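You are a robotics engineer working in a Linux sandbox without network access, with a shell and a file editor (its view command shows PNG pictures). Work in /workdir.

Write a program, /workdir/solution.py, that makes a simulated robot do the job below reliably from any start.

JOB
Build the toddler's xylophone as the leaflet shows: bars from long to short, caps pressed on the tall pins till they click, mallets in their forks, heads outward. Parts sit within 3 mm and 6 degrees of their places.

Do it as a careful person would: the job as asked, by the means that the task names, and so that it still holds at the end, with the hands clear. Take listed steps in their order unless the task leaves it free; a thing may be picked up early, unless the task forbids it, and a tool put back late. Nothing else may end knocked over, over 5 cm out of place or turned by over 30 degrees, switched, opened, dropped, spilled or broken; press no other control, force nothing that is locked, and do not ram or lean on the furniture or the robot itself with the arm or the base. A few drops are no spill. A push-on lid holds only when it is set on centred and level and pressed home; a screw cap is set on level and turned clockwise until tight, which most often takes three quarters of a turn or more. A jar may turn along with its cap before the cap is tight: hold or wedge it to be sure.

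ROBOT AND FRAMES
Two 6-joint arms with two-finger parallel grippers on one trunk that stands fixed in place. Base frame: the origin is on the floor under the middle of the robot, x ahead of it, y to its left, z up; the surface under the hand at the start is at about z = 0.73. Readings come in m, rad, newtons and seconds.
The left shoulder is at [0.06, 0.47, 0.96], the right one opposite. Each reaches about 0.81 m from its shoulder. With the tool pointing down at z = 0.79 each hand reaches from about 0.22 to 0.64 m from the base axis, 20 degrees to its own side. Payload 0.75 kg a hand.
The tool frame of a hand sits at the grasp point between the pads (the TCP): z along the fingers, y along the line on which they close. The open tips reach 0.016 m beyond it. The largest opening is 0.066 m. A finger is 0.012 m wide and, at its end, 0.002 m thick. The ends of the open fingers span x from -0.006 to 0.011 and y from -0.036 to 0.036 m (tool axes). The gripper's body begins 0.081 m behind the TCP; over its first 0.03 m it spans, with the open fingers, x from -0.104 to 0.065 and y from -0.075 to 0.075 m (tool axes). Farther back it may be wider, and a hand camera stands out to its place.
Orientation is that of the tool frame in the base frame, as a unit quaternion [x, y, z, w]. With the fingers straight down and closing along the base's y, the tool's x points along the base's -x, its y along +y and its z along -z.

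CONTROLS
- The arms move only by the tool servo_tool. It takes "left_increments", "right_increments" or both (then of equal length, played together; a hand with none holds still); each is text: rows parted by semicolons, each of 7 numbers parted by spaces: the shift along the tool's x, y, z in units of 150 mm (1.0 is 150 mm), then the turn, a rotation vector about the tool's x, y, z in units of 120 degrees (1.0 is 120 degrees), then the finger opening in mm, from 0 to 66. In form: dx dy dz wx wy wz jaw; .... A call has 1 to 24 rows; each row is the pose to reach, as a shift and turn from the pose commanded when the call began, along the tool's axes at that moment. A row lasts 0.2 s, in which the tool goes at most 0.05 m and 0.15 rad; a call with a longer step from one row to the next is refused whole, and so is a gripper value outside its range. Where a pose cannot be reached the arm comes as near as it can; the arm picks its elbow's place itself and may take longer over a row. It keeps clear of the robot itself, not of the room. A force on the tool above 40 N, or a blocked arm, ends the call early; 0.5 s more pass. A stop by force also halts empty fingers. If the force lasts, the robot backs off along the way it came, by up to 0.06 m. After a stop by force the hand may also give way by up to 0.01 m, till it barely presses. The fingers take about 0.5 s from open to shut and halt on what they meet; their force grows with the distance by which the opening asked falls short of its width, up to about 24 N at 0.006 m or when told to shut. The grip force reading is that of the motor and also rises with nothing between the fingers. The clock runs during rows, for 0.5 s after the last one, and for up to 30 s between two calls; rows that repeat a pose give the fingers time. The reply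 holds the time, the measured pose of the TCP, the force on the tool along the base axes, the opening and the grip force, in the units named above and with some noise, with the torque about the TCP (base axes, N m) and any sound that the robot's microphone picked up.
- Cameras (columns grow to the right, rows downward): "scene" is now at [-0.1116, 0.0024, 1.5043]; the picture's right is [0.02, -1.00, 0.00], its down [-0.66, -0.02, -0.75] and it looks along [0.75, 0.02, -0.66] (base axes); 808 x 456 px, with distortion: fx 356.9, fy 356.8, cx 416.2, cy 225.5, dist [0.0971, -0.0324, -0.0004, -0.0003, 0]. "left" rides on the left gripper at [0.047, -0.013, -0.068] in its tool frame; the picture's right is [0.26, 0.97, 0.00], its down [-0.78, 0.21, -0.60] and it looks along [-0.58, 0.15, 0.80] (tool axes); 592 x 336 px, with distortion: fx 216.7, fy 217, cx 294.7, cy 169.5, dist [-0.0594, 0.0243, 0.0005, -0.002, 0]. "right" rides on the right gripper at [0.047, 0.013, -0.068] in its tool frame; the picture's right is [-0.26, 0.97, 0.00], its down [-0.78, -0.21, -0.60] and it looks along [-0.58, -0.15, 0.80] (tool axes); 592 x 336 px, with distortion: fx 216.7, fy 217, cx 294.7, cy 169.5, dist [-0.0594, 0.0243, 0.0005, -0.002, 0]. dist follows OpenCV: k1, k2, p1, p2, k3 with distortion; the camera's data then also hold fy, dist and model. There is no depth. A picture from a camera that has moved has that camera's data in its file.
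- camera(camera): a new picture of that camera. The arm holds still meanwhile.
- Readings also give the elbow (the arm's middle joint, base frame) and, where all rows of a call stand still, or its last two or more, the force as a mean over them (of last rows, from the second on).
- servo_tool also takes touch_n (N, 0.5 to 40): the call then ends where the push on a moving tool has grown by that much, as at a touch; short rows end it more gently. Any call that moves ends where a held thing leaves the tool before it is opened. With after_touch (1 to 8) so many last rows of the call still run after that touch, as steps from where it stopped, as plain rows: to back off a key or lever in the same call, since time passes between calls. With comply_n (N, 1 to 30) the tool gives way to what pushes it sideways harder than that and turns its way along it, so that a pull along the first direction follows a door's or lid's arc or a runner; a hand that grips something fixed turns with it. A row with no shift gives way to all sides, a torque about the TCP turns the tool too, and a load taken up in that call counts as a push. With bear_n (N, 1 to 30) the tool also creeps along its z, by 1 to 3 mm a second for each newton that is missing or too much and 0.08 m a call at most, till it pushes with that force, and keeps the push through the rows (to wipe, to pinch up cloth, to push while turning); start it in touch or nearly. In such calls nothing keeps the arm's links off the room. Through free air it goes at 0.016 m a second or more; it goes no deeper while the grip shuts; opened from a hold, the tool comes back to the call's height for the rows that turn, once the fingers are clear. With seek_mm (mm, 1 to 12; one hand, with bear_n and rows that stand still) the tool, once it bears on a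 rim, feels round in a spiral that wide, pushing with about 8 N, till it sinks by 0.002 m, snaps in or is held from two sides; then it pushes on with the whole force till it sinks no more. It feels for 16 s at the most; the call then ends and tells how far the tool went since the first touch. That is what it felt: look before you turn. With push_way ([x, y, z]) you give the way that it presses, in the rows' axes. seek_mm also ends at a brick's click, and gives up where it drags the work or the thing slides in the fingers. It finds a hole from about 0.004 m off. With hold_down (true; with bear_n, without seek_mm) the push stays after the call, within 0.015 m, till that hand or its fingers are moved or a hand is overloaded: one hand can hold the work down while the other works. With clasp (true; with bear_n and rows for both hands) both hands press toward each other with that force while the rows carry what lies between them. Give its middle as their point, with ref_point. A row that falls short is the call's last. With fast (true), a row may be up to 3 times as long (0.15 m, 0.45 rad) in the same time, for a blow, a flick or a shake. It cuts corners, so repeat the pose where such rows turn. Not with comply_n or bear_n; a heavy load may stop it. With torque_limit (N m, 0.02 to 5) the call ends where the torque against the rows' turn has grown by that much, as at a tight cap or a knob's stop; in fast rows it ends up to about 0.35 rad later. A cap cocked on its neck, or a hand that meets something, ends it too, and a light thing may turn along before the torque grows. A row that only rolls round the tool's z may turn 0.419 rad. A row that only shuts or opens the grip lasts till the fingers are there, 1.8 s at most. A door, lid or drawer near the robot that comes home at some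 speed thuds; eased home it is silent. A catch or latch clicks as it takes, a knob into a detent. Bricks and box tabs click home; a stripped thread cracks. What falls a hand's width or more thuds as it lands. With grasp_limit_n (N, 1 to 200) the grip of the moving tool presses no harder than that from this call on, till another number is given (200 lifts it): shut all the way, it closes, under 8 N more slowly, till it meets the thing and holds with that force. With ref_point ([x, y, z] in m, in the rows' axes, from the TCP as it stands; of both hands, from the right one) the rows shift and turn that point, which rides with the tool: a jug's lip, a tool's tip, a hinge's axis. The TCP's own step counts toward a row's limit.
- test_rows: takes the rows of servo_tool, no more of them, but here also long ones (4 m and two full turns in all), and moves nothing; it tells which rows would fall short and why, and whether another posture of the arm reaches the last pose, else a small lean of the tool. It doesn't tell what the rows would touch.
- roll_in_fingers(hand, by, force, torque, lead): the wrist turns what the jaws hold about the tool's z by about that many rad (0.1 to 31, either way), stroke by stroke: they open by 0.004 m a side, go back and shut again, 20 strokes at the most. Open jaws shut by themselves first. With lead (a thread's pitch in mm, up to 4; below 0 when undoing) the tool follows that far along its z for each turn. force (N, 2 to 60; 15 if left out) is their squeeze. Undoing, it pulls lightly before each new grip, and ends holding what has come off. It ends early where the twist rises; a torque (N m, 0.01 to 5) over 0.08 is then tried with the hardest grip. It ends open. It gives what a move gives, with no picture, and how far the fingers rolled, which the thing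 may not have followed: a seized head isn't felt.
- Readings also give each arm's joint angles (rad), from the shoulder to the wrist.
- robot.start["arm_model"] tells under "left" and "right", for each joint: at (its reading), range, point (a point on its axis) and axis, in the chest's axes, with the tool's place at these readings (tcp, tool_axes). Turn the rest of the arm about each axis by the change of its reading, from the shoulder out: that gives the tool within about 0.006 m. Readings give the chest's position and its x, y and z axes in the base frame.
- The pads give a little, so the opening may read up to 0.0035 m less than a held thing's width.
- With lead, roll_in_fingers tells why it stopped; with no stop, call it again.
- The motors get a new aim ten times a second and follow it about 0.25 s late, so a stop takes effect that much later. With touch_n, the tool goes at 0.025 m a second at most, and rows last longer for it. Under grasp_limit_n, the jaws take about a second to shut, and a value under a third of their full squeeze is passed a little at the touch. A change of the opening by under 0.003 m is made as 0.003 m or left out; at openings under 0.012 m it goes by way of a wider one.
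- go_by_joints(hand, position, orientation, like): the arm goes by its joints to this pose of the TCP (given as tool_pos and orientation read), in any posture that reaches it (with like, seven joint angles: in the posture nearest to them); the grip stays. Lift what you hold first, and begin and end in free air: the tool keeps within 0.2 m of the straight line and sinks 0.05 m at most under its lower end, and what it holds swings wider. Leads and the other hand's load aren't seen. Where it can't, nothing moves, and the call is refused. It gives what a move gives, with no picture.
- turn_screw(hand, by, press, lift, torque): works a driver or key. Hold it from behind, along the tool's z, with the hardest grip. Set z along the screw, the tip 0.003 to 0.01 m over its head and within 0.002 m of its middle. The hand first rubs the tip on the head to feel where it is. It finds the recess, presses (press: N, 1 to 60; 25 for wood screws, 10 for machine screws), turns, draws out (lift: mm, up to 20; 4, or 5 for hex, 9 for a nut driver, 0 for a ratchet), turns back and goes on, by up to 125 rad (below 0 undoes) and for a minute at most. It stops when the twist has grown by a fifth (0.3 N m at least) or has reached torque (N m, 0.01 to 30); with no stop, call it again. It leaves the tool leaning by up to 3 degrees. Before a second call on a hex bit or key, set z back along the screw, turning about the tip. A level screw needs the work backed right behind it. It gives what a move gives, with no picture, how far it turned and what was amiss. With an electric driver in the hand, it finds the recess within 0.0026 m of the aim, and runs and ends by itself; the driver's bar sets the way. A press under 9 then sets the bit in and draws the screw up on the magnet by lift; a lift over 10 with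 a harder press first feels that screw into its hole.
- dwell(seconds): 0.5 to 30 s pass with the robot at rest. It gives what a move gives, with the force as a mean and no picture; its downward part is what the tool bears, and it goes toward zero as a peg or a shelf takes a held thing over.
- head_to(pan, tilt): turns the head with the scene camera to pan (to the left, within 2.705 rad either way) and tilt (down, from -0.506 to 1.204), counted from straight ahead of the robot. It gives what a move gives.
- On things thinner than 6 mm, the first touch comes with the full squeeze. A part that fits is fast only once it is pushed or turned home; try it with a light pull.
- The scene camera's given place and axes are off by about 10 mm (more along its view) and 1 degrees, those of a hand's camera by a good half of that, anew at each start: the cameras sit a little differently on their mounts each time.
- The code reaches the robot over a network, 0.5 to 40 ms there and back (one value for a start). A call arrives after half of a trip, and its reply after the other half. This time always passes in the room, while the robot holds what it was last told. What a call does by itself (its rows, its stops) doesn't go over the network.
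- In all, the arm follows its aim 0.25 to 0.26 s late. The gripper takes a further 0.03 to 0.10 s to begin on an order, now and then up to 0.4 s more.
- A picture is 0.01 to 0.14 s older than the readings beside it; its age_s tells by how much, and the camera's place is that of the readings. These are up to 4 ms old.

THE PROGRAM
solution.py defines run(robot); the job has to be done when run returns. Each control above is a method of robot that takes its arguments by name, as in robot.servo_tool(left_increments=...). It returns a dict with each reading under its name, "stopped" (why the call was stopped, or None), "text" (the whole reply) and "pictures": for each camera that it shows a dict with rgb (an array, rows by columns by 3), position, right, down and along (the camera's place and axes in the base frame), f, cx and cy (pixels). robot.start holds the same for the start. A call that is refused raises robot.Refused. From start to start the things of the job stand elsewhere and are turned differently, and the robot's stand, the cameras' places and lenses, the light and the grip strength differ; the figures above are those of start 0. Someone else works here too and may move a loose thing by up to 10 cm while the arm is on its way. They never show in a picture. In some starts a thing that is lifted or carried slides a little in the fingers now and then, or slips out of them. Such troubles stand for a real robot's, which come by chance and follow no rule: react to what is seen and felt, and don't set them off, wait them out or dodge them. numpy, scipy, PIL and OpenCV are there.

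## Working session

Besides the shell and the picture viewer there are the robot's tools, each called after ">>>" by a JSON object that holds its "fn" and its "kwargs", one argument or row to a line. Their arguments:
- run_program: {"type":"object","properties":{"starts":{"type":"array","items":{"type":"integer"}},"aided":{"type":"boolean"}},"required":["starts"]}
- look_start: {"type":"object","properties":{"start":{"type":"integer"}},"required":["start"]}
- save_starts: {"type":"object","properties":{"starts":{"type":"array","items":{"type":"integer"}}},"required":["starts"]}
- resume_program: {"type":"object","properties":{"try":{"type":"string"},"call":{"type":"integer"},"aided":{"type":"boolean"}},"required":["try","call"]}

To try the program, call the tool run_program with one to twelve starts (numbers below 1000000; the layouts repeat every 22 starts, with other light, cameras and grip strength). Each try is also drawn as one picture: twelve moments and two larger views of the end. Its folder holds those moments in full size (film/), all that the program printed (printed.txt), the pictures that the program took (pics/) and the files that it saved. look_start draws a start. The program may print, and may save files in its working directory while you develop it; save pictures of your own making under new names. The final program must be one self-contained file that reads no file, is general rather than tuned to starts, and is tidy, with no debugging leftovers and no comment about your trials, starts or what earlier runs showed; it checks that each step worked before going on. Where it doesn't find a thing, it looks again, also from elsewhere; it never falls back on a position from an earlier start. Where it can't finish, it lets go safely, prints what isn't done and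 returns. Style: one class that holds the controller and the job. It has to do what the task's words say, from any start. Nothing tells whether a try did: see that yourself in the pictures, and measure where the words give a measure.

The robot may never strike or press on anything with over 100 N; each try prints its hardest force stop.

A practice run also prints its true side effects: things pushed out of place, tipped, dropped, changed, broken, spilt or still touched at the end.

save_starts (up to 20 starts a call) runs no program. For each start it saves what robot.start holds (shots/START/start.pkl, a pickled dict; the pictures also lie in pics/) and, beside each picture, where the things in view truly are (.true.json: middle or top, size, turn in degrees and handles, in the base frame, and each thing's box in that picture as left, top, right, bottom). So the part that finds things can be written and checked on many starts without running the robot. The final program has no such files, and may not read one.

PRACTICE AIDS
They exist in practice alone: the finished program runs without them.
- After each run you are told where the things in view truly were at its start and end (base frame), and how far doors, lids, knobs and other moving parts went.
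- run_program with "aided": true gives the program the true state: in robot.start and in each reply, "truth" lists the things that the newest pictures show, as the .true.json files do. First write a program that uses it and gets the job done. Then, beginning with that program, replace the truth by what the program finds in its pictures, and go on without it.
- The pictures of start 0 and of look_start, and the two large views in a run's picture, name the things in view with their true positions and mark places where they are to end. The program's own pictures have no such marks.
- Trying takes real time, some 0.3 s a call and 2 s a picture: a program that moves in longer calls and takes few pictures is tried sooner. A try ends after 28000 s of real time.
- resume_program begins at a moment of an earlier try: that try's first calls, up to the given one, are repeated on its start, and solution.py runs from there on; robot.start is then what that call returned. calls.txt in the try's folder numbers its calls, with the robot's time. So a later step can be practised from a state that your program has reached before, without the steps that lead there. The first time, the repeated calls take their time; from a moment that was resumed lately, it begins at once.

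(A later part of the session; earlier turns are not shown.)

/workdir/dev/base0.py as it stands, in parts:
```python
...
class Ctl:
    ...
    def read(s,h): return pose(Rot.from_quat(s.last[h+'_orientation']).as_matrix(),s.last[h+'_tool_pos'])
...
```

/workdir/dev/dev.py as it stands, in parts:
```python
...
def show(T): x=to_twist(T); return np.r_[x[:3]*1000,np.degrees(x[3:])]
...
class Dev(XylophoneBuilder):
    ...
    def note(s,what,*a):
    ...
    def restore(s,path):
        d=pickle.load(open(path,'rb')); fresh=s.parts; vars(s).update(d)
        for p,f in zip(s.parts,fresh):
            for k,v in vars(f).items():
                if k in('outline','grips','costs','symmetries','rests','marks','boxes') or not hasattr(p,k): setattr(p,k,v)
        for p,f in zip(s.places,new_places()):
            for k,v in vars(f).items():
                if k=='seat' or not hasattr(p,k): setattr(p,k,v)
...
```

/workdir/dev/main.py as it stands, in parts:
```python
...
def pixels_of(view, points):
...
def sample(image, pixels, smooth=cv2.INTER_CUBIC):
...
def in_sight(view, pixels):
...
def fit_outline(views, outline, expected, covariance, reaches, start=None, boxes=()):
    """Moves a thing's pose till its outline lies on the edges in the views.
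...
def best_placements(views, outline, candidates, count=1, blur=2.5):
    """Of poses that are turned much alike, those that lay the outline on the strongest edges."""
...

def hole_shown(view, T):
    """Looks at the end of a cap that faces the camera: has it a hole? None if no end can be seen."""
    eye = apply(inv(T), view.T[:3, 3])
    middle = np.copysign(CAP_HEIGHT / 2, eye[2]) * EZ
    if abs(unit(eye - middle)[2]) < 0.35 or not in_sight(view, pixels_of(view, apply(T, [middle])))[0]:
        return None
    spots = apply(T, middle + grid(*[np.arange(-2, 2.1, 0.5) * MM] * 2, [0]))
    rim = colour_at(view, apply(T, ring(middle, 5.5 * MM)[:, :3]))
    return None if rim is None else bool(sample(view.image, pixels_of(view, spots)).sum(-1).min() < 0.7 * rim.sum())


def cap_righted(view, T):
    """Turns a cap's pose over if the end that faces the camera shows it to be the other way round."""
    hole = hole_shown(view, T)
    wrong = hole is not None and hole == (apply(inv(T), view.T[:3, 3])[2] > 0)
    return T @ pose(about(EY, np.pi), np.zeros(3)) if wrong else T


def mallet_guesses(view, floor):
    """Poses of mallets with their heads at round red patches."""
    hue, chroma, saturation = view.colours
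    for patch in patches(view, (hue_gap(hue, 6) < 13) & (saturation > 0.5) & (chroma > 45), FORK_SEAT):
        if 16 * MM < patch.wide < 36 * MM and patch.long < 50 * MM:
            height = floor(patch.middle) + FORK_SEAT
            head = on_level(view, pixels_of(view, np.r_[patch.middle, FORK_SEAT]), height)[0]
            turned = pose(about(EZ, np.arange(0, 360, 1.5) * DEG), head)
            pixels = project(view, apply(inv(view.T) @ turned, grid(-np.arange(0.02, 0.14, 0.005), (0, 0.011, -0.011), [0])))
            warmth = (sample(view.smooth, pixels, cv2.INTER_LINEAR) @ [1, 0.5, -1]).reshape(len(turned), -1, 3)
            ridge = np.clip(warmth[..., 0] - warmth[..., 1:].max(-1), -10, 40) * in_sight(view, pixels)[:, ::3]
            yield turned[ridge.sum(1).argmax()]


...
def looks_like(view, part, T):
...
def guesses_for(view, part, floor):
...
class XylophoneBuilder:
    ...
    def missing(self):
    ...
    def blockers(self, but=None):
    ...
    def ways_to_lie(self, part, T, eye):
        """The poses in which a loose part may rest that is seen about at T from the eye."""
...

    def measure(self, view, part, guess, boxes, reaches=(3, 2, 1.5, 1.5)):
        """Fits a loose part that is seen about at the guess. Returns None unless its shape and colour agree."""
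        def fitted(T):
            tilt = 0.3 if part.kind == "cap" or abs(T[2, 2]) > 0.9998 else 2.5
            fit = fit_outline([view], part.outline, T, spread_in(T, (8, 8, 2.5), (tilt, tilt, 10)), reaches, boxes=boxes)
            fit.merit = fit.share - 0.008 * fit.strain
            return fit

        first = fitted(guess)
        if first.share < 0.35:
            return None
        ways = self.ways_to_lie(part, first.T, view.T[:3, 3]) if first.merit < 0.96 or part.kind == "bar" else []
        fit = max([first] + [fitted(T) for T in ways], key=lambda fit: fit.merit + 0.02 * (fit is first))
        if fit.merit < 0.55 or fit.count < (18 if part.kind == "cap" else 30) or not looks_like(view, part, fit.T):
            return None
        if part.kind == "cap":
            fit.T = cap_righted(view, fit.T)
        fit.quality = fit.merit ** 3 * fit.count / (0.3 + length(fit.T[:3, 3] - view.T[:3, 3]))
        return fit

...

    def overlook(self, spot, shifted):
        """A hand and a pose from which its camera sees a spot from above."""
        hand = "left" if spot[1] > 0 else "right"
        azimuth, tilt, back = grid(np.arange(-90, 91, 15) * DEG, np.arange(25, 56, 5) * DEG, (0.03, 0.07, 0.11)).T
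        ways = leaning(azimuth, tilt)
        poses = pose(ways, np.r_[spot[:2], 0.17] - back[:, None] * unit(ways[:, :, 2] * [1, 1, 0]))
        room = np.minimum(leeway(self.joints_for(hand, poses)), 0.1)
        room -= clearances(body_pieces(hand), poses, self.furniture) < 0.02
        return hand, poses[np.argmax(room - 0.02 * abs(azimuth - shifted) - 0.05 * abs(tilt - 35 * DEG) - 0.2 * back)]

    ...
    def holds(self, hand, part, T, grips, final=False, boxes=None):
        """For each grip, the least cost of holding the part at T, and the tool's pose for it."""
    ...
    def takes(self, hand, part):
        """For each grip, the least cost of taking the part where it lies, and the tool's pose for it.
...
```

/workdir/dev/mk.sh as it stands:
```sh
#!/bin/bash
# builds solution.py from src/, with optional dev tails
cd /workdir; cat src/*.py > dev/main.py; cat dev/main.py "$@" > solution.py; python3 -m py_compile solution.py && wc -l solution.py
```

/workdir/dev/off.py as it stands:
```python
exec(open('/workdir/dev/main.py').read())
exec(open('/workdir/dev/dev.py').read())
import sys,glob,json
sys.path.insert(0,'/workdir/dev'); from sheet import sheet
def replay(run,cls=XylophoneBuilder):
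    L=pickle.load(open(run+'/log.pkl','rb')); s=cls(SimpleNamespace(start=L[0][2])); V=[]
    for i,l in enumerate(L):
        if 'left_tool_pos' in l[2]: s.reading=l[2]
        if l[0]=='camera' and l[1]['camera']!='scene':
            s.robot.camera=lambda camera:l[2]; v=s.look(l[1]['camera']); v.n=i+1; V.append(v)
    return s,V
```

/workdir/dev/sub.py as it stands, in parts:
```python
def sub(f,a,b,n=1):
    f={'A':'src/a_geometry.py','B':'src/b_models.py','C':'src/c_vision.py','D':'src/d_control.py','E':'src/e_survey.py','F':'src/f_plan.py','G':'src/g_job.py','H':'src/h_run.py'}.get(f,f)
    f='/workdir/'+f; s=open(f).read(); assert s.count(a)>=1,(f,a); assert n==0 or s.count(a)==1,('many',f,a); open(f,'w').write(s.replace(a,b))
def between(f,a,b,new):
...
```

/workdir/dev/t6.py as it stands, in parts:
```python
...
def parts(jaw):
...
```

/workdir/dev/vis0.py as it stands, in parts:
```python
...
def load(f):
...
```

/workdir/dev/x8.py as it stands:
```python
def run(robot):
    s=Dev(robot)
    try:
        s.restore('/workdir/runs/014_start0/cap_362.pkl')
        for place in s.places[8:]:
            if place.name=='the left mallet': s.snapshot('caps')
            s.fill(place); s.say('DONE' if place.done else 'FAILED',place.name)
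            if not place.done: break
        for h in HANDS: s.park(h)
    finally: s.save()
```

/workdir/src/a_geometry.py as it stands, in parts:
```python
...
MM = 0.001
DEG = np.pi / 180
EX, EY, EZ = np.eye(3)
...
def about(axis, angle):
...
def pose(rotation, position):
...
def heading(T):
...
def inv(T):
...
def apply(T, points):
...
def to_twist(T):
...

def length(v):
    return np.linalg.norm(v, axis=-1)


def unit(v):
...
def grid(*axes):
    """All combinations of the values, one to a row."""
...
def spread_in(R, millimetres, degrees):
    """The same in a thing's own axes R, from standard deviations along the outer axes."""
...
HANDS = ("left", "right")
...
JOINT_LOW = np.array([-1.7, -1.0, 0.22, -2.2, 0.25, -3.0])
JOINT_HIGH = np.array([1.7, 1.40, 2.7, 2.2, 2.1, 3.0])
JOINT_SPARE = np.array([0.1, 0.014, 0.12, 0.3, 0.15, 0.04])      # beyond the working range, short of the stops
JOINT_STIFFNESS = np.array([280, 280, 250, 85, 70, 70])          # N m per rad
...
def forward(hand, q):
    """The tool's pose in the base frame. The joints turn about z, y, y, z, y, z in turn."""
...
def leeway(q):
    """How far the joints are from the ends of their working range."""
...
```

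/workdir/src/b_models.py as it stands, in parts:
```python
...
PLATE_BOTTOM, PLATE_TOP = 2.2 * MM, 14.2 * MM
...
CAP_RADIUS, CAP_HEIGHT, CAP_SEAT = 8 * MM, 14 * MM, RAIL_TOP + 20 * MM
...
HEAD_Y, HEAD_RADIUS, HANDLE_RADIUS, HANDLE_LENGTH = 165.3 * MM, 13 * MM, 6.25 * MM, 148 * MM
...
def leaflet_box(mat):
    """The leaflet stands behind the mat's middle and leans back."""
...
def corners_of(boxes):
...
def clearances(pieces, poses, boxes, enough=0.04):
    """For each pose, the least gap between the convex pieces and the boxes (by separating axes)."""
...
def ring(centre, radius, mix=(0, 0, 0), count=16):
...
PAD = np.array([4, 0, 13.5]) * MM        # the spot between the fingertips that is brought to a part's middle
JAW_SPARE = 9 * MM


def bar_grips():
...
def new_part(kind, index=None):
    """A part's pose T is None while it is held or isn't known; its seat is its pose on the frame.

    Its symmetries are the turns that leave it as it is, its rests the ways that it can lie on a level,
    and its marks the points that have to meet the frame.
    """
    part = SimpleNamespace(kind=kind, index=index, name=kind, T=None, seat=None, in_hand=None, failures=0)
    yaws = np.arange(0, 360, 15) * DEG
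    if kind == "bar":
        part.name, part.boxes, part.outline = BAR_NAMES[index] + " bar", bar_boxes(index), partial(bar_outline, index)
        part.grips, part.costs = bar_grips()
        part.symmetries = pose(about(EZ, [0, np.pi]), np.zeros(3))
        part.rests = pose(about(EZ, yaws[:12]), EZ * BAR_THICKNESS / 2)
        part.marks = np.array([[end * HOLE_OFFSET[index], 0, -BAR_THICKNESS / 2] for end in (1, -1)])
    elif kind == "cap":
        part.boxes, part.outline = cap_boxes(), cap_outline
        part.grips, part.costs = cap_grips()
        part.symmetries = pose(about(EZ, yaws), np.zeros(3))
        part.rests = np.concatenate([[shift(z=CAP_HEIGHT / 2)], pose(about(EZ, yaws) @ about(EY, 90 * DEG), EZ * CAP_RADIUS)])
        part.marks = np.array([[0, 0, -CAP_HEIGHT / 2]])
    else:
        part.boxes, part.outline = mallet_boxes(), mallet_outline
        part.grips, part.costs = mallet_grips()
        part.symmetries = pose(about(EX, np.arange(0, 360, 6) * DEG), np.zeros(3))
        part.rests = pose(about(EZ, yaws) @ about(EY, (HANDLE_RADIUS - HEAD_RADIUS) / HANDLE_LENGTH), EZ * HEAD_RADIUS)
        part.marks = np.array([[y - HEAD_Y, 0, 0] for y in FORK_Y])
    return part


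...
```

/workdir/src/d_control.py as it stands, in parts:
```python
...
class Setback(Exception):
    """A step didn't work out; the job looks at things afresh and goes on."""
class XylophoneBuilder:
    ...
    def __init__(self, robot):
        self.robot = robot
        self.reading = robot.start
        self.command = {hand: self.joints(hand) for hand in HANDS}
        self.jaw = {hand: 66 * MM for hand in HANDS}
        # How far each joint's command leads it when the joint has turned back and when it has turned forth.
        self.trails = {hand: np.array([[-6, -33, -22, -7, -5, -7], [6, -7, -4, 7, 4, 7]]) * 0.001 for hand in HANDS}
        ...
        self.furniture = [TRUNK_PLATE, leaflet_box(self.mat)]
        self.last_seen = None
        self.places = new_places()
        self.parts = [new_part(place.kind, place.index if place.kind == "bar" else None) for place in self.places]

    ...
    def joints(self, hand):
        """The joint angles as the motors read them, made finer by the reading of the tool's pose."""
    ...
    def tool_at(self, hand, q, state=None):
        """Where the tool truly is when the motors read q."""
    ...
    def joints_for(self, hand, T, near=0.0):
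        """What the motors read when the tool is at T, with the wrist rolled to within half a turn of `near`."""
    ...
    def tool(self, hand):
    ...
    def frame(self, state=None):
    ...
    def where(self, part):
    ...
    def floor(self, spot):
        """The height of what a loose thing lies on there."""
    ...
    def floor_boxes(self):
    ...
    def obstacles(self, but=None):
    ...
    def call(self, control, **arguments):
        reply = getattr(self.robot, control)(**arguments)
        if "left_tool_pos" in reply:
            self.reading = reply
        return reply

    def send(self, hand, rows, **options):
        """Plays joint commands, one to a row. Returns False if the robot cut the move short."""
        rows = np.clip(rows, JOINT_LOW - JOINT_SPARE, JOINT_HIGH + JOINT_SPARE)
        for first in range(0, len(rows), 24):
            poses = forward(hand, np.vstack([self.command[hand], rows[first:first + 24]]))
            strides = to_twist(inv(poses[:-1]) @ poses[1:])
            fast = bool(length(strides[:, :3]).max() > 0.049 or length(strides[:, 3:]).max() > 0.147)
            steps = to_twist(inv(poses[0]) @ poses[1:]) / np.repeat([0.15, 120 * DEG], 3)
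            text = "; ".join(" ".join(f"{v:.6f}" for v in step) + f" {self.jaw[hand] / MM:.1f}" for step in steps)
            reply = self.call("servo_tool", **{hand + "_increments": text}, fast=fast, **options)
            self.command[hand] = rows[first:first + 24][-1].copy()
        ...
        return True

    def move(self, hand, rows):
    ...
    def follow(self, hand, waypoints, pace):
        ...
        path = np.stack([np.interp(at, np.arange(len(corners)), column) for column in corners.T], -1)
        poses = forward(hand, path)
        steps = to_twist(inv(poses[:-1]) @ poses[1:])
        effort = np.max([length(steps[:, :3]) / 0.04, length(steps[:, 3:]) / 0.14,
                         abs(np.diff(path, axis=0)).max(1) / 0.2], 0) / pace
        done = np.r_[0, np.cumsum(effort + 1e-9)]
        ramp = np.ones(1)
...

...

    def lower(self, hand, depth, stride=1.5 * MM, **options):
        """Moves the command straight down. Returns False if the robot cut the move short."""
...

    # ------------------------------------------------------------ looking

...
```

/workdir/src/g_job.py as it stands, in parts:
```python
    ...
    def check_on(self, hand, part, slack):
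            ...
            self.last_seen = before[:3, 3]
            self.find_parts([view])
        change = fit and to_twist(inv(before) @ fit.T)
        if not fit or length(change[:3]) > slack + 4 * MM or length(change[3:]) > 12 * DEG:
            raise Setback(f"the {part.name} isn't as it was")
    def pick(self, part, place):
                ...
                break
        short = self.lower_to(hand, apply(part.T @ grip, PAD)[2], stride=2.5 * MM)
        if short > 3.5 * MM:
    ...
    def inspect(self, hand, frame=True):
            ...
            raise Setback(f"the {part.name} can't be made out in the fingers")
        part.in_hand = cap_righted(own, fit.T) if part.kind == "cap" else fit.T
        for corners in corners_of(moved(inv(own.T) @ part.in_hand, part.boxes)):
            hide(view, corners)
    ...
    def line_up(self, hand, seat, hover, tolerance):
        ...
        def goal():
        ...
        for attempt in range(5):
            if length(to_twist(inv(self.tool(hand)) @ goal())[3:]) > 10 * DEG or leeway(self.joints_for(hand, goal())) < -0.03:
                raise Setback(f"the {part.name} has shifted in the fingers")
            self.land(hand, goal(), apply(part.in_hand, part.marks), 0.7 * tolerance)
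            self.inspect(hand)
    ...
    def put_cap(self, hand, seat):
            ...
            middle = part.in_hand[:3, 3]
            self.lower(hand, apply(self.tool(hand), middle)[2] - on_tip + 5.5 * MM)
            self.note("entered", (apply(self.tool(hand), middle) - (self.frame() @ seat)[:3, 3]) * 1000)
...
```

View /workdir/v/a.png

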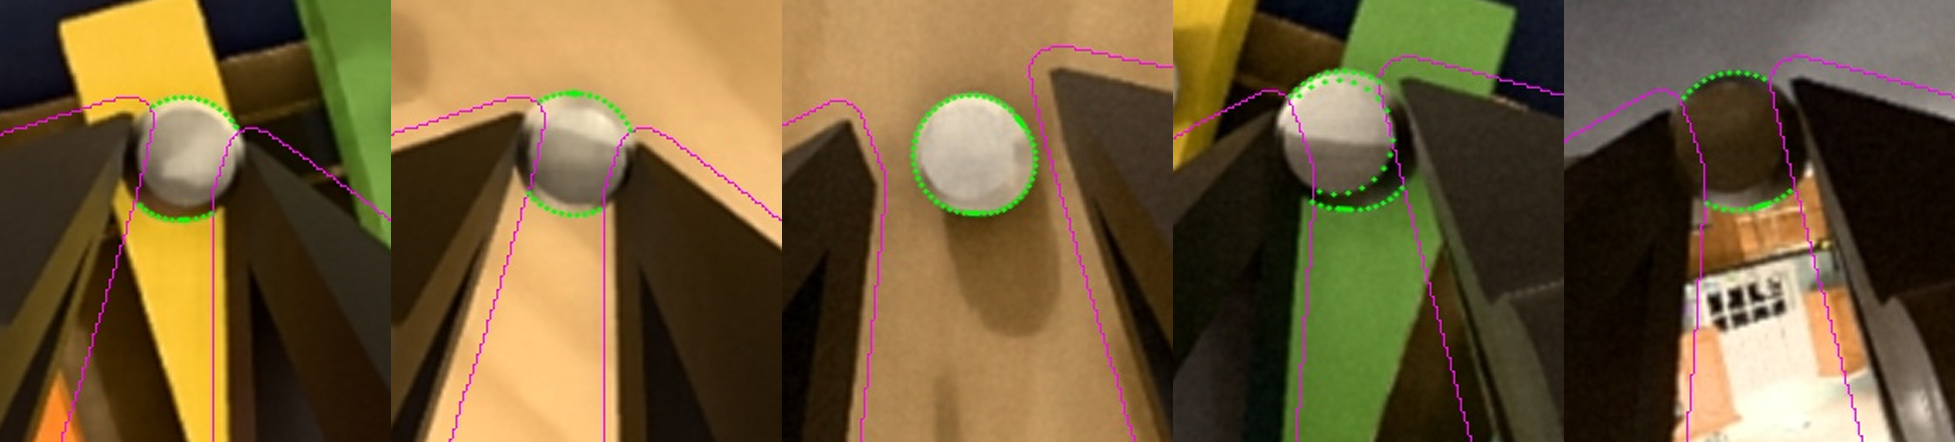

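```bash
cd /workdir; python3 - <<'E'
import sys; sys.path.insert(0,'dev'); from sub import *
between('C','def hole_shown','def mallet_guesses','''def hole_shown(view, T):
    """Looks at the end of a cap that faces the camera: is its middle darker than all of its rim? None if it can't be seen."""
    eye = apply(inv(T), view.T[:3, 3])
    middle = np.copysign(CAP_HEIGHT / 2, eye[2]) * EZ
    if abs(unit(eye - middle)[2]) < 0.35 or not in_sight(view, pixels_of(view, apply(T, [middle])))[0]:
        return None
    inner, rim = (sample(view.image, pixels_of(view, apply(T, points))).sum(-1)
                  for points in (middle + grid(*[np.arange(-2, 2.1, 0.5) * MM] * 2, [0]), ring(middle, 5 * MM)[:, :3]))
    return bool(inner.min() < 0.78 * np.sort(rim)[1])


def cap_upset(view, T):
    """Tells whether the end of a cap that faces the camera shows it to be the other way round."""
    hole = hole_shown(view, T)
    return hole is not None and hole == (apply(inv(T), view.T[:3, 3])[2] > 0)


''')
sub('B','JAW_SPARE = 9 * MM\n','JAW_SPARE = 9 * MM\nUPSIDE_DOWN = pose(about(EY, np.pi), np.zeros(3))\n')
between('E','    def measure','    def overlook','''    def tumbled(self, view, part, T):
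        """Poses for a part that is seen about at T, and may have fallen any way and onto anything."""
        eye, level = view.T[:3, 3], about(EZ, heading(T))
        along = 12 * MM if part.kind == "bar" else 3 * MM
        height, pitch, yaw, x, y = grid(np.arange(0, 66, 7) * MM, np.arange(-27, 28, 9) * DEG, (-4 * DEG, 0, 4 * DEG),
                                        np.linspace(-along, along, 7), np.arange(-4, 5, 2) * MM).T
        spots = eye + np.outer((height - eye[2]) / (T[2, 3] - eye[2]), T[:3, 3] - eye) + np.c_[x, y, 0 * x] @ level.T
        for way in part.tumbles:
            yield best_placements([view], part.outline, pose(level @ about(EZ, yaw) @ about(EY, pitch) @ way, spots), blur=1.3)[0]

    def measure(self, view, part, guess, boxes, reaches=(3, 2, 1.5, 1.5), fallen=False):
        """Fits a loose part that is seen about at the guess. Returns None unless its shape and colour agree."""
        eye = view.T[:3, 3]

        def fitted(T, tilt=None):
            tilt = tilt or (0.3 if part.kind == "cap" or abs(T[2, 2]) > 0.9998 else 2.5)
            fit = fit_outline([view], part.outline, T, spread_in(T, (8, 8, 2.5), (tilt, tilt, 10)), reaches, boxes=boxes)
            fit.merit = fit.share - 0.008 * fit.strain
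            return fit

        fit = first = fitted(guess)
        if first.share > 0.35 and (first.merit < 0.96 or part.kind == "bar"):
            fit = max([first] + [fitted(T) for T in self.ways_to_lie(part, first.T, eye)],
                      key=lambda fit: fit.merit + 0.02 * (fit is first))
        if fallen and fit.merit < 0.85:
            others = [fitted(T, 6) for T in self.tumbled(view, part, guess)]
            gaps = clearances(corners_of(part.boxes), np.array([other.T for other in others]), self.floor_boxes() + self.obstacles(part))
            others = [other for other, gap in zip(others, gaps) if abs(gap) < 5 * MM and other.merit > max(0.72, fit.merit + 0.1)]
            fit = max(others, key=lambda fit: fit.merit * fit.count, default=fit)
        if fit.merit < 0.55 or fit.count < (18 if part.kind == "cap" else 30) or not looks_like(view, part, fit.T):
            return None
        if part.kind == "cap":
            other = fitted(fit.T @ UPSIDE_DOWN)
            if cap_upset(view, fit.T) or (hole_shown(view, fit.T) is None and other.merit > fit.merit + 0.02):
                fit = other
            nearest = min(self.ways_to_lie(part, fit.T, eye), key=lambda T: abs(T[2, 3] - fit.T[2, 3]))
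            if abs(nearest[2, 3] - fit.T[2, 3]) < 3.5 * MM:
                fit.T[:3, 3] = nearest[:3, 3]
        fit.quality = fit.merit ** 3 * fit.count / (0.3 + length(fit.T[:3, 3] - eye))
        return fit

    def find_parts(self, views, fallen=False):
        """Looks in the views for the parts that are missing."""
        leaflet = leaflet_box(self.mat)

        def vacant(T):
            x, y = T[:2, 3]
            in_bounds = 0.1 < x < 0.85 and abs(y) < 0.66 and (abs(apply(inv(leaflet.T), T[:3, 3])) > leaflet.half + [0, 0, 1]).any()
            return in_bounds and all(length(self.where(other)[:2, 3] - T[:2, 3]) > 0.014
                                     for other in self.parts if self.where(other) is not None)

        for name in dict.fromkeys(part.name for part in self.missing()):
            wanted = [part for part in self.missing() if part.name == name]
            boxes = self.blockers()
            fits = [self.measure(view, wanted[0], T, boxes, fallen=fallen)
                    for view in views for T in guesses_for(view, wanted[0], self.floor) if vacant(T)]
            for fit in sorted(filter(None, fits), key=lambda fit: -fit.quality):
                if wanted and vacant(fit.T) and (fit.share > 0.72 or self.floor(fit.T[:3, 3]) < PLATE_TOP):
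                    self.note("found", wanted[-1], fit)
                    wanted.pop().T = fit.T

''')
sub('E','''            self.find_parts([view])

    def survey''','''            self.find_parts([view], fallen=True)

    def survey''')
sub('B','''        part.marks = np.array([[end * HOLE''','''        part.tumbles = about(EX, np.arange(0, 180, 15) * DEG)
        part.marks = np.array([[end * HOLE''')
sub('B','''        part.marks = np.array([[0, 0, -CAP''','''        part.tumbles = part.rests[[0, *range(1, 25, 2)], :3, :3]
        part.marks = np.array([[0, 0, -CAP''')
sub('B','''        part.marks = np.array([[y - HEAD_Y''','''        part.tumbles = [np.eye(3)]
        part.marks = np.array([[y - HEAD_Y''')
sub('B','''its rests the ways that it can lie on a level,
    and its marks''','''its rests the ways that it can lie on a level,
    its tumbles the ways that it can have fallen, and its marks''')
sub('D','''        rows = np.clip(rows, JOINT_LOW - JOINT_SPARE, JOINT_HIGH + JOINT_SPARE)
''','''        rows = np.clip(rows, JOINT_LOW - JOINT_SPARE, JOINT_HIGH + JOINT_SPARE)
        rows = np.vstack([np.linspace(a, b, 2 + int(abs(b - a) @ JOINT_SWEEP))[1:] for a, b in zip([self.command[hand], *rows], rows)])
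''') if 0 else None
sub('D','''        rows = np.clip(rows, JOINT_LOW - JOINT_SPARE, JOINT_HIGH + JOINT_SPARE)
''','''        rows = np.vstack([self.command[hand], np.clip(rows, JOINT_LOW - JOINT_SPARE, JOINT_HIGH + JOINT_SPARE)])
        rows = np.vstack([np.linspace(a, b, 2 + int(stride(forward(hand, np.array([a, b])))[0] / 2.4))[1:] for a, b in zip(rows, rows[1:])])
''')
sub('D','''            strides = to_twist(inv(poses[:-1]) @ poses[1:])
            fast = bool(length(strides[:, :3]).max() > 0.049 or length(strides[:, 3:]).max() > 0.147)
''','')
sub('D','fast=fast, **options)','fast=bool(stride(poses).max() > 0.98))')
sub('D','def send(self, hand, rows, **options):','def send(self, hand, rows):')
sub('A','''def length(v):''','''def stride(poses):
    """The steps from pose to pose, as shares of what a plain row of the servo may be."""
    steps = to_twist(inv(poses[:-1]) @ poses[1:])
    return np.maximum(length(steps[:, :3]) / 0.05, length(steps[:, 3:]) / 0.15)


def length(v):''')
sub('D','''        poses = forward(hand, path)
        steps = to_twist(inv(poses[:-1]) @ poses[1:])
        effort = np.max([length(steps[:, :3]) / 0.04, length(steps[:, 3:]) / 0.14,
                         abs(np.diff(path, axis=0)).max(1) / 0.2], 0) / pace
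''','''        effort = np.maximum(stride(forward(hand, path)) / 0.85, abs(np.diff(path, axis=0)).max(1) / 0.2) / pace
''')
between('D','    def lower(self','    # ------------------------------------------------------------ looking','''    def slide(self, hand, way, step=1.5 * MM):
        """Moves the command along a straight way."""
        start = self.joints(hand)
        spots = np.linspace(np.zeros(3), way, 2 + int(length(way) / step))
        path = self.joints_for(hand, pose(np.eye(3), spots) @ self.tool_at(hand, start), start[5])
        self.move(hand, self.command[hand] + path[1:] - path[0])

    def lower_to(self, hand, height, point=PAD, step=1.5 * MM):
        """Lowers a point of the tool to a height, or a little way against what stops it. Returns how far it is short."""
        short = apply(self.tool(hand), point)[2] - height
        for attempt in range(3):
            if short < 0.8 * MM:
                break
            self.slide(hand, -EZ * (min(short, 3 * MM) if attempt else short), step)
            short = apply(self.tool(hand), point)[2] - height
        return short

    def yielding(self, hand):
        """How far each joint gives way for each newton on the fingertips, along x, y and z."""
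        spots = apply(forward(hand, self.joints(hand) + 1e-6 * np.eye(7, 6, -1)), [PAD])[:, 0]
        return (spots[1:] - spots[0]) / 1e-6 / JOINT_STIFFNESS[:, None]

    def press(self, hand, forces):
        """Presses straight down with these forces in turn, till something snaps home. Tells whether it did.

        The joints are soft, so each is commanded ahead by as much as its share of the force bends it.
        """
        give, height = self.yielding(hand), apply(self.tool(hand), PAD)[2]
        lead = self.command[hand] - self.joints(hand)

        def bear(force):
            self.move(hand, np.linspace(self.command[hand], self.joints(hand) + lead - force * give[:, 2], 4)[[1, 2, 3, 3]])

        for force in forces:
            bear(force)
            felt, sunk = np.array(self.reading[hand + "_contact_force"]), height - apply(self.tool(hand), PAD)[2]
            snapped = any(sound in str(self.reading.get("heard")) for sound in ("snap", "click"))
            self.note("press", force, felt, sunk * 1000)
            lead += 0.6 * give[:, :2] @ felt[:2]
            if snapped or felt[2] > 32 or sunk > 9 * MM:
                break
        bear(-4)
        return snapped

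''')
G=open('src/g_job.py').read()
sub('G','self.lower_to(hand, apply(part.T @ grip, PAD)[2], stride=2.5 * MM)','self.lower_to(hand, apply(part.T @ grip, PAD)[2], step=2.5 * MM)')
sub('G','self.lower(hand, apply(self.tool(hand), middle)[2] - on_tip + 5.5 * MM)','self.slide(hand, EZ * (on_tip - 5.5 * MM - apply(self.tool(hand), middle)[2]))')
sub('G','''        part.in_hand = cap_righted(own, fit.T) if part.kind == "cap" else fit.T
''','''        before, part.in_hand = part.in_hand, fit.T
        if part.kind == "cap" and cap_upset(own, fit.T):
            part.in_hand = fitted(fit.T @ UPSIDE_DOWN, (3, 2, 1.5, 1.5)).T
        if length(to_twist(inv(before) @ part.in_hand)[3:]) > 10 * DEG:
            raise Setback(f"the {part.name} has shifted in the fingers")
''')
sub('G','''            if length(to_twist(inv(self.tool(hand)) @ goal())[3:]) > 10 * DEG or leeway(self.joints_for(hand, goal())) < -0.03:
                raise Setback(f"the {part.name} has shifted in the fingers")
''','''            if leeway(self.joints_for(hand, goal())) < -0.03:
                raise Setback(f"the {part.name} doesn't reach its place in this grip")
''')
E
sed -i 's/runs\/014_start0\/cap_362.pkl/runs\/014_start0\/cap_362.pkl/' dev/x8.py; sed -i "s/if k in('outline','grips'/if k in('tumbles','outline','grips'/" dev/dev.py
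dev/mk.sh dev/dev.py dev/x8.py; cat dev/t17.py
```

```text
1689 solution.py
exec(open('/workdir/dev/off.py').read())
class B(XylophoneBuilder):
    def note(s,w,*a):
        if w=='frame': print('%d:%d'%(a[0].n,a[1].share*100),end=' ')
        if w=='found': print(a[0].name[:4],a[1].T[:3,3]*1000,'%.1f %.2f'%(a[1].T[2,2],a[1].share),end='; ')
for S in sys.argv[1:]:
    s,V=replay('runs/008_start'+S,B); it=iter(V); t=time.time()
    s.park=lambda h:None; s.look_from=lambda h,T:next(it); SIDE_LOOKOUTS=SIDE_LOOKOUTS[:3]
    v=s.calibrate(); print('\n',s.state[30:]*[1e3,1e3,57.3],time.time()-t); s.map_table(v); print('mat',show(s.mat.T),s.mat.half*1000,[(show(b.T)[:2],b.half*1000) for b in s.furniture[2::2]],time.time()-t); s.find_parts(v); print('\nmissing',[p.name for p in s.missing()],time.time()-t)
```

>>> {"fn": "resume_program", "kwargs": {
  "try": "014_start0",
  "call": 362
}}

```text
start 0: the program ran to its end; ended at 929 s after 188 calls; force stops 0; side effects: none; picture: runs/019_start0/film.png
truly, at the start (base frame, m): xylophone frame middle [0.521, -0.035, 0.766], turned -90.0 degrees; red tone bar middle [0.595, -0.326, 0.744], turned -88.0 degrees; orange tone bar middle [0.595, 0.2, 0.744], turned -93.0 degrees; yellow tone bar middle [0.575, 0.417, 0.744], turned 69.0 degrees; green tone bar middle [0.595, -0.382, 0.744], turned -91.0 degrees; teal tone bar middle [0.595, -0.27, 0.744], turned -88.0 degrees; blue tone bar middle [0.485, 0.322, 0.744], turned -69.0 degrees; purple tone bar middle [0.611, -0.467, 0.744], turned 119.0 degrees; pink tone bar middle [0.697, 0.343, 0.744], turned -98.0 degrees; xylophone mallet middle [0.676, 0.062, 0.755], turned 90.0 degrees; xylophone mallet middle [0.675, -0.133, 0.755], turned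 -90.0 degrees; pin cap middle [0.683, 0.271, 0.746], turned 70.0 degrees; pin cap middle [0.391, -0.404, 0.746], turned -65.0 degrees; pin cap middle [0.395, 0.183, 0.746], turned 4.0 degrees; pin cap middle [0.37, -0.296, 0.737], turned -21.0 degrees; pin cap middle [0.396, 0.224, 0.746], turned -126.0 degrees
truly, at the end (base frame, m): xylophone frame middle [0.525, -0.036, 0.766], turned -90.0 degrees; red tone bar middle [0.554, 0.118, 0.778], turned -91.0 degrees; orange tone bar middle [0.554, 0.073, 0.778], turned -90.0 degrees; yellow tone bar middle [0.553, 0.03, 0.778], turned -91.0 degrees; green tone bar middle [0.553, -0.015, 0.778], turned -90.0 degrees; teal tone bar middle [0.554, -0.059, 0.778], turned -90.0 degrees; blue tone bar middle [0.554, -0.101, 0.778], turned 90.0 degrees; purple tone bar middle [0.553, -0.146, 0.778], turned 90.0 degrees; pink tone bar middle [0.552, -0.191, 0.778], turned 90.0 degrees; xylophone mallet middle [0.676, 0.062, 0.755], turned 90.0 degrees; xylophone mallet middle [0.676, -0.133, 0.755], turned -90.0 degrees; pin cap middle [0.599, 0.118, 0.792], turned 105.0 degrees; pin cap middle [0.391, -0.404, 0.746], turned -65.0 degrees; pin cap middle [0.593, 0.03, 0.792], turned -54.0 degrees; pin cap middle [0.589, -0.058, 0.792], turned -143.0 degrees; pin cap middle [0.596, 0.074, 0.792], turned 131.0 degrees
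the teal bar's cap: the cap isn't as it was
the purple bar's cap: no hand can take the cap there
the purple bar's cap: no hand can take the cap there
the purple bar's cap: no hand can take the cap there
the purple bar's cap: no hand can take the cap there
the purple bar's cap: no hand can take the cap there
the purple bar's cap: no hand can take the cap there
the purple bar's cap: no hand can take the cap there
the purple bar's cap: no hand can take the cap there
the purple bar's cap: no hand can take the cap there
the purple bar's cap: no hand can take the cap there
the purple bar's cap: no hand can take the cap there
the purple bar's cap: no hand can take the cap there
```

```bash
cd /workdir; cat runs/019_start0/o.txt | cut -c1-150 | grep -v "  frame\|  held\|  check cap\|gripped w 1[45]"
```

```text
362 611 route cap left final cost 0.00 [580.  117.6  64.3] az 0 tilt 30 xz 0.50 lee 0.28
371 627   lined [ 0.5 -1.5 12.5] 1.9
376 637   lined [-0.2  0.3 11. ] 0.2
377 639 entered [ 0.3 -0.   5.7]
379 641 KEY heard snap
379 641 press 12 [ 0.8  0.3 13.1] 2.509756253742605
383 645   verify cap [-0.1  0.2  0.5] 1.00 58
383 645 DONE the red bar's cap
383 645 route cap left final cost 0.12 [393.6 212.3  16.7] az 90 tilt 30 xz 0.50 lee 0.38
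391 658 route cap left final cost 0.37 [582.2  76.2  62. ] az -15 tilt 30 xz 0.50 lee 0.22
399 673   lined [-0.3  0.2  9.7] 0.2
400 675 entered [ 0.2 -0.4  3.9]
402 677 press 12 [ 2.9 -1.5 12.3] 2.2309662716850367
403 679 press 18 [ 3.1 -2.5 17.3] 2.369570307415629
404 680 press 24 [ 2.6 -1.2 20.9] 3.2013118589066596
405 681 KEY heard snap
405 681 press 30 [ 3.3 -2.9 28.6] 5.70508191722198
409 685   verify cap [0.1 0.1 0. ] 1.00 47
409 685 DONE the orange bar's cap
409 685 route cap left final cost 0.35 [382.4 176.4  15.8] az 30 tilt 35 xz 0.57 lee 0.52
421 705 route cap left final cost 0.32 [577.7  35.6  61.6] az -30 tilt 35 xz 0.57 lee 0.20
428 718   lined [ 0.   0.1 10.9] 0.3
429 719 entered [-0.3  0.3  3.2]
431 721 press 12 [ 1.1  0.1 13.1] 1.9254390478331274
432 723 KEY heard snap
432 723 press 18 [ 5.9 -3.4 15.9] 2.393693143240144
436 726   verify cap [ 0.   0.2 -0.2] 1.00 58
436 726 DONE the yellow bar's cap
436 726 route cap left rest [ 280.    0.   -2.   -0.    0. -150.] cost 2.96 [360.6  84.   11.5] az -0 tilt 25 xz 0.42 lee 0.39
447 746 route cap left rest [ 280.    0.   -2.   -0.    0. -150.] cost 1.54 [289.2   5.3   9.5] az -150 tilt 25 xz 0.42 lee 0.29
456 761 route cap right final cost 0.53 [284.4 -12.7   6.8] az 105 tilt 35 xz 0.57 lee 0.27
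465 780 route cap right final cost 1.75 [578.  -21.9  60. ] az 30 tilt 35 xz 0.57 lee 0.16
475 803   lined [-0.7  1.6 10.4] 0.2
482 817   lined [-0.1 -0.1 11.4] 0.2
483 819 entered [-0.3 -0.4  4.5]
485 821 press 12 [ 1.1  1.9 12.4] 0.2584902614008802
486 823 press 18 [ 3.2  2.7 16.5] 0.4284452422522872
487 824 press 24 [ 5.6  6.1 20.5] 2.2068208213789493
488 825 KEY heard snap
488 825 press 30 [-1.9 -1.6 24.8] 2.6804250342879756
489 827 KEY heard pop
492 829   verify cap [-0.1 -0.1  1.8] 1.00 58
492 829 DONE the green bar's cap
492 829 route cap right rest [ 500.  -340.     8.  -110.4   29.6  110.4] cost 3.79 [ 361.2 -297.2   11.3] az -2 tilt 5 xz 0.09 lee 0.22
495 834 route cap right final cost 1.99 [ 379.8 -297.5   11.7] az 180 tilt 30 xz 0.50 lee 0.46
504 849 route cap right final cost 0.05 [582.  -68.1  66.2] az 60 tilt 30 xz 0.50 lee 0.21
513 867   lined [ 0.   2.2 11.9] 0.4
515 870   lined [-0.2  0.  12.5] 0.4
516 872 entered [ 0.3 -0.4  3.3]
518 874 press 12 [ 2.2  0.8 13.2] 1.8108175107782176
519 876 KEY heard snap
519 876 press 18 [ 0.6  1.7 18.4] 2.6714453763290527
523 880   verify cap [0.1 0.  0.2] 1.00 58
523 880 DONE the teal bar's cap
523 880 route cap right final cost 0.06 [ 441.5 -415.2   17.5] az 135 tilt 25 xz 0.42 lee 0.52
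533 897 route cap right final cost 0.97 [ 575.9 -105.8   61.8] az 15 tilt 25 xz 0.42 lee 0.28
541 914   lined [-0.  -0.4 11.1] 0.4
542 916 entered [ 0.2 -0.4  4.2]
544 918 press 12 [-1.3  0.8 12.6] 2.0289664981090123
545 920 KEY heard snap
545 920 press 18 [ 5.4  5.3 16.4] 3.104334747258117
549 924   verify cap [ 0.1 -0.3  0.7] 1.00 58
549 924 DONE the blue bar's cap
549 924 FAILED the purple bar's cap
550 929 real 451 s, in calls 437 s
```

```bash
cd /workdir; cat runs/019_start0/o.txt | cut -c1-110 | grep  "  frame\|press\|entered" | awk '{print}' | sed 's/ sd.*//' | head -70; grep "  frame\|press" runs/018_start0/o.txt | sed 's/ sd.*//' | head -20;  grep -n "check cap" runs/019_start0/o.txt | cut -c1-120 | tail -8
```

```text
364 613   frame 364 0.96 224 [515.1 -36.    0.1] corr [-0.1 -0.1 -0. ]
371 627   frame 371 0.95 221 [515.  -36.    0.1] corr [ 0.  0. -0.]
376 637   frame 376 0.96 218 [515.1 -36.1   0.1] corr [-0.1  0.1 -0.1]
377 639 entered [ 0.3 -0.   5.7]
379 641 press 12 [ 0.8  0.3 13.1] 2.509756253742605
383 645   frame 383 0.95 274 [515.1 -36.    0.1] corr [ 0.  -0.1  0.1]
393 662   frame 393 0.91 296 [515.  -36.1   0.1] corr [0.2 0.2 0. ]
399 673   frame 399 0.93 259 [515.1 -36.1   0.1] corr [-0.1  0.   0.1]
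400 675 entered [ 0.2 -0.4  3.9]
402 677 press 12 [ 2.9 -1.5 12.3] 2.2309662716850367
403 679 press 18 [ 3.1 -2.5 17.3] 2.369570307415629
404 680 press 24 [ 2.6 -1.2 20.9] 3.2013118589066596
405 681 press 30 [ 3.3 -2.9 28.6] 5.70508191722198
409 685   frame 409 0.92 340 [515.7 -36.6   0. ] corr [-2.2  1.4 -0. ]
423 708   frame 423 0.93 357 [516.1 -37.2  -0.1] corr [-1.1  0.9  0.2]
428 718   frame 428 0.94 317 [516.4 -37.6  -0.2] corr [-0.7  0.7  0.3]
429 719 entered [-0.3  0.3  3.2]
431 721 press 12 [ 1.1  0.1 13.1] 1.9254390478331274
432 723 press 18 [ 5.9 -3.4 15.9] 2.393693143240144
436 726   frame 436 0.94 340 [516.5 -37.7  -0.2] corr [-0.4  0.3  0.1]
468 789   frame 468 0.86 207 [516.9 -37.7  -0.3] corr [-0.3  0.4  0.2]
475 803   frame 475 0.82 191 [517.  -37.7  -0.3] corr [0.1 0.1 0.1]
482 817   frame 482 0.82 193 [517.2 -37.6  -0.3] corr [0.1 0.  0.5]
483 819 entered [-0.3 -0.4  4.5]
485 821 press 12 [ 1.1  1.9 12.4] 0.2584902614008802
486 823 press 18 [ 3.2  2.7 16.5] 0.4284452422522872
487 824 press 24 [ 5.6  6.1 20.5] 2.2068208213789493
488 825 press 30 [-1.9 -1.6 24.8] 2.6804250342879756
492 829   frame 492 0.94 215 [517.5 -37.3  -0.3] corr [-0.6 -0.5  0.2]
506 853   frame 506 0.86 237 [517.5 -37.3  -0.3] corr [-0.2 -0.1 -0.2]
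513 867   frame 513 0.83 219 [517.5 -37.3  -0.3] corr [-0.2 -0.1  0.1]
515 870   frame 515 0.84 230 [517.5 -37.2  -0.3] corr [-0.2 -0.1 -0. ]
516 872 entered [ 0.3 -0.4  3.3]
518 874 press 12 [ 2.2  0.8 13.2] 1.8108175107782176
519 876 press 18 [ 0.6  1.7 18.4] 2.6714453763290527
523 880   frame 523 0.86 281 [517.7 -37.1  -0.3] corr [-0.6 -0.3  0.1]
536 904   frame 536 0.82 232 [518.1 -37.   -0.3] corr [-0.4 -0.3  0.1]
541 914   frame 541 0.79 207 [518.2 -37.   -0.3] corr [-0.2 -0.1  0. ]
542 916 entered [ 0.2 -0.4  4.2]
544 918 press 12 [-1.3  0.8 12.6] 2.0289664981090123
545 920 press 18 [ 5.4  5.3 16.4] 3.104334747258117
549 924   frame 549 0.85 274 [518.2 -36.9  -0.3] corr [-0.1 -0.2  0.3]
364 613   frame 364 0.96 228 [515.1 -36.    0.1] corr [-0.1 -0.1 -0. ]
368 620   frame 368 0.95 217 [515.  -36.    0.1] corr [ 0. -0.  0.]
371 625 press 12 [4.6, -1.8, 10.5] -2.4474635456560416
372 626 press 18 [0.1, 0.7, 17.8] -3.5468016528922446
376 630   frame 376 0.95 272 [515.  -36.    0.1] corr [-0.1  0.   0.1]
387 648   frame 387 0.93 310 [515.  -36.    0.1] corr [-0.   0.1 -0. ]
392 658   frame 392 0.94 275 [515.  -36.1   0.1] corr [0.1 0.2 0.1]
395 662 press 12 [-1.3, 0.8, 13.2] -2.2352921319562116
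396 663 press 18 [1.9, -0.7, 17.9] -2.3833912398951123
397 665 press 24 [3.2, -3.2, 21.0] -4.185896860442195
401 669   frame 401 0.92 340 [515.  -36.1   0.1] corr [ 0.  -0.   0.1]
412 686   frame 412 0.95 335 [515.1 -36.3   0.1] corr [-0.   0.3 -0. ]
416 693   frame 416 0.93 313 [515.1 -36.4   0.1] corr [0.1 0.2 0.3]
419 697 press 12 [6.0, -3.0, 10.5] -1.7663579330846984
420 698 press 18 [5.5, -3.9, 15.5] -2.8972161041948463
424 702   frame 424 0.92 371 [515.1 -36.5   0.1] corr [0.1 0.  0.3]
455 760   frame 455 0.90 182 [515.4 -36.5   0.1] corr [-0.   0.1  0.1]
54:444 741   check cap [368.5  80.3  -1.   -0.    0.1  -6. ] d [-0.1 -0.2  0. ] 1.00 58
59:459 771   check cap [ 282.5   -3.9   -1.    -0.    -0.  -147. ] d [ 0.9 -1.9  1. ] 0.96 43
60:462 775   check cap [ 282.9   -4.    -1.    -0.1   -0.  -150. ] d [ 0.4 -0.1  0. ] 0.95 55
82:494 832   check cap [ 369.6 -297.5   -1.     0.     0.    -0. ] d [ 0.2 -0.   0.8] 0.95 55
84:497 838   check cap [ 369.5 -297.1   -2.     0.     0.1    3. ] d [-0.1  0.4 -1. ] 0.94 49
85:501 844   check cap [ 369.5 -296.9   -1.     0.     0.1    6. ] d [0.  0.2 1. ] 1.00 58
104:525 884   check cap [ 435.7 -408.7    8.     0.1    0.1   -0. ] d [ 0.7 -0.1  1. ] 1.00 58
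105:530 892   check cap [ 435.7 -408.4    8.     0.1    0.1    0. ] d [ 0.   0.2 -0. ] 1.00 58
```

```bash
cd /workdir; python3 - <<'E'
import sys; sys.path.insert(0,'dev'); from sub import *
between('D','    def yielding','    # ------------------------------------------------------------ looking','''    def press(self, hand, forces):
        """Presses straight down with these forces in turn, till something snaps home. Tells whether it did.

        The joints are soft, so each is commanded ahead by as much as its share of the force bends it.
        """
        heights = apply(forward(hand, self.joints(hand) + 1e-6 * np.eye(7, 6, -1)), [PAD])[:, 0, 2]
        give = (heights[0] - heights[1:]) / 1e-6 / JOINT_STIFFNESS
        lead, height = self.command[hand] - self.joints(hand), apply(self.tool(hand), PAD)[2]

        def bear(force):
            self.move(hand, np.linspace(self.command[hand], self.joints(hand) + lead + force * give, 4)[[1, 2, 3, 3]])

        self.doubt[self.FRAME_STATE, self.FRAME_STATE] += np.diag([1.5 * MM, 1.5 * MM, 0.3 * DEG]) ** 2
        for force in forces:
            bear(force)
            felt, sunk = self.reading[hand + "_contact_force"][2], height - apply(self.tool(hand), PAD)[2]
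            snapped = self.heard("snap", "click")
            self.note("press", force, felt, sunk * 1000)
            if snapped or felt > 32 or sunk > 9 * MM:
                break
        bear(0)
        return snapped

''')
sub('D','''        if "left_tool_pos" in reply:
            self.reading = reply
        return reply
''','''        if "left_tool_pos" in reply:
            self.reading = reply
        self.sounds += str(reply.get("heard", ""))
        return reply

    def heard(self, *sounds):
        """Tells whether one of these sounds was heard since this was last asked."""
        since, self.sounds = self.sounds, ""
        return any(sound in since for sound in sounds)
''')
sub('D','''        self.last_seen = None
''','''        self.last_seen = None
        self.sounds = ""
''')
sub('E','''            nearest = min(self.ways_to_lie(part, fit.T, eye), key=lambda T: abs(T[2, 3] - fit.T[2, 3]))
''','''            nearest = min(self.ways_to_lie(part, fit.T, eye), key=lambda T: length((abs(T[2, 2]) - abs(fit.T[2, 2]), T[2, 3] - fit.T[2, 3])))
''')
E
dev/mk.sh; cat > dev/t22.py <<'E'
exec(open('/workdir/dev/off.py').read())
L=pickle.load(open('runs/019_start0/log.pkl','rb')); os.chdir('/tmp')
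s=Dev(SimpleNamespace(start=L[-1][2])); s.restore('/workdir/runs/014_start0/cap_362.pkl'); s.held['left']=None
for p in s.parts[8:16]: print(p.T is not None and show(p.T))
caps=sorted(s.parts[8:16],key=lambda p:-(p.T[1,3] if p.T is not None else 9))
for p,pl in zip(caps[:6],s.places[8:]): p.T=None; p.in_hand=None; p.seat=pl.seat
p=caps[6]; print(show(p.T))
for h in HANDS:
    c,t=s.takes(h,p); print(h,'take',c.min(),np.isfinite(c).sum())
    c,t=s.holds(h,p,s.frame()@s.places[14].seat,p.grips,True,s.obstacles(p)); print(h,'put',c.min(),np.isfinite(c).sum())
print([(show(b.T)[:3],b.half*1000) for b in s.furniture])
E
python3 dev/t22.py
```

```text
1626 solution.py
[370.   84.   -4.7  -0.    0.   -0. ]
[ 369.4 -297.4   -2.2    1.4   90.    -1.4]
[391.9 181.9   4.3  -0.    0.   -0. ]
[393.6 222.5   5.7  -0.   -0.   -0. ]
[ 383.3 -409.    -3.9   -0.     0.     0. ]
False
[ 434.9 -408.6    4.5    0.1    0.    -0. ]
[ 474.  -430.6    5.     0.     0.    -0. ]
[ 383.3 -409.    -3.9   -0.     0.     0. ]
left take inf 0
left put inf 0
right take inf 0
right put 6.310887241768095e-33 20
[(array([0., 0., 0.]), array([ 190., 1000.,  110.])), (array([786.6, -38. , 113.3]), array([ 30., 190., 140.])), (array([442. , 546. ,  10.5]), array([18. , 18. , 19.5])), (array([442. , 546. ,  10.5]), array([10. , 10. , 59.5])), (array([514. , 568. ,  10.5]), array([ 78. , 104. ,  19.5])), (array([514. , 568. ,  10.5]), array([58. , 84. , 59.5])), (array([686.2,   5.4,  11. ]), array([12.5,  5. , 11. ])), (array([680.4, 105.2,  11. ]), array([12.5,  5. , 11. ])), (array([673.8, -71.3,  11. ]), array([12.5,  5. , 11. ])), (array([ 673.9, -171.3,   11. ]), array([12.5,  5. , 11. ]))]
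```

```bash
cd /workdir; (python3 dev/t16.py 0 1 2 3 4 5 6 7 8 9 10 > /tmp/p1.txt & python3 dev/t16.py 11 12 13 14 15 16 17 18 19 20 21 > /tmp/p2.txt; wait); cat /tmp/p1.txt /tmp/p2.txt | python3 -c "
import sys,re
for l in sys.stdin:
    if l.startswith('START'): S=l.split()[1]; continue
    c=[float(x) for x in re.findall(r' [lr] ([\d.]+) ',l)]
    if 'no hand' in l or max(c)>(6.5 if 'mall' in l else 5.5) or len(c)>3 or (S=='0' and 'mall' in l): print(S,l.strip()[:230])
"
```

```text
0 mallet 0.2s  l 4.8 (672,139 az-57 t44 l0.02)>(441,139 az-76 t37 l0.22)
0 mallet 0.8s  r 2.2 (672,-209 az58 t41 l0.11)>(440,-209 az80 t35 l0.32)
1 red ba 0.6s  r 5.7 (718,-359 az48 t36 l0.04)sk-13 u-15>(287,94 az105 t40 l0.26) l 0.0 (281,115 az105 t30 l0.30)sk-0 u5>(545,119 az0 t30 l0.36)
3 purple 0.2s  r 7.2 (700,-341 az60 t35 l0.02)sk30 u5>(544,-95 az0 t35 l0.33)
4 yellow 0.2s  l 6.8 (709,288 az-55 t40 l0.01)sk24 u-5>(534,31 az0 t40 l0.19)
5 blue b 1.6s  l 5.7 (695,358 az-61 t35 l0.04)sk18 u5>(280,114 az90 t35 l0.26) r 0.2 (280,115 az90 t30 l0.24)sk0 u5>(545,-101 az0 t30 l0.32)
7 teal b 0.2s  r 6.3 (719,-358 az51 t36 l0.00)sk-19 u-15>(524,-57 az0 t40 l0.29)
12 blue b 1.2s  l 5.9 (705,334 az-55 t40 l0.06)sk-18 u-5>(280,137 az-90 t40 l0.26) r 0.2 (280,115 az90 t30 l0.24)sk0 u5>(545,-101 az0 t30 l0.32)
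13 purple 0.7s no hand can take the purple bar there
14 pink b 0.1s no hand can take the pink bar there
18 green  0.8s no hand can take the green bar there
18 teal b 0.1s  r 9.2 (713,-348 az53 t35 l0.01)sk36 u5>(544,-57 az0 t35 l0.23)
21 orange 0.1s  l 10.4 (721,330 az-52 t42 l0.00)sk31 u-15>(523,75 az0 t45 l0.33)
```

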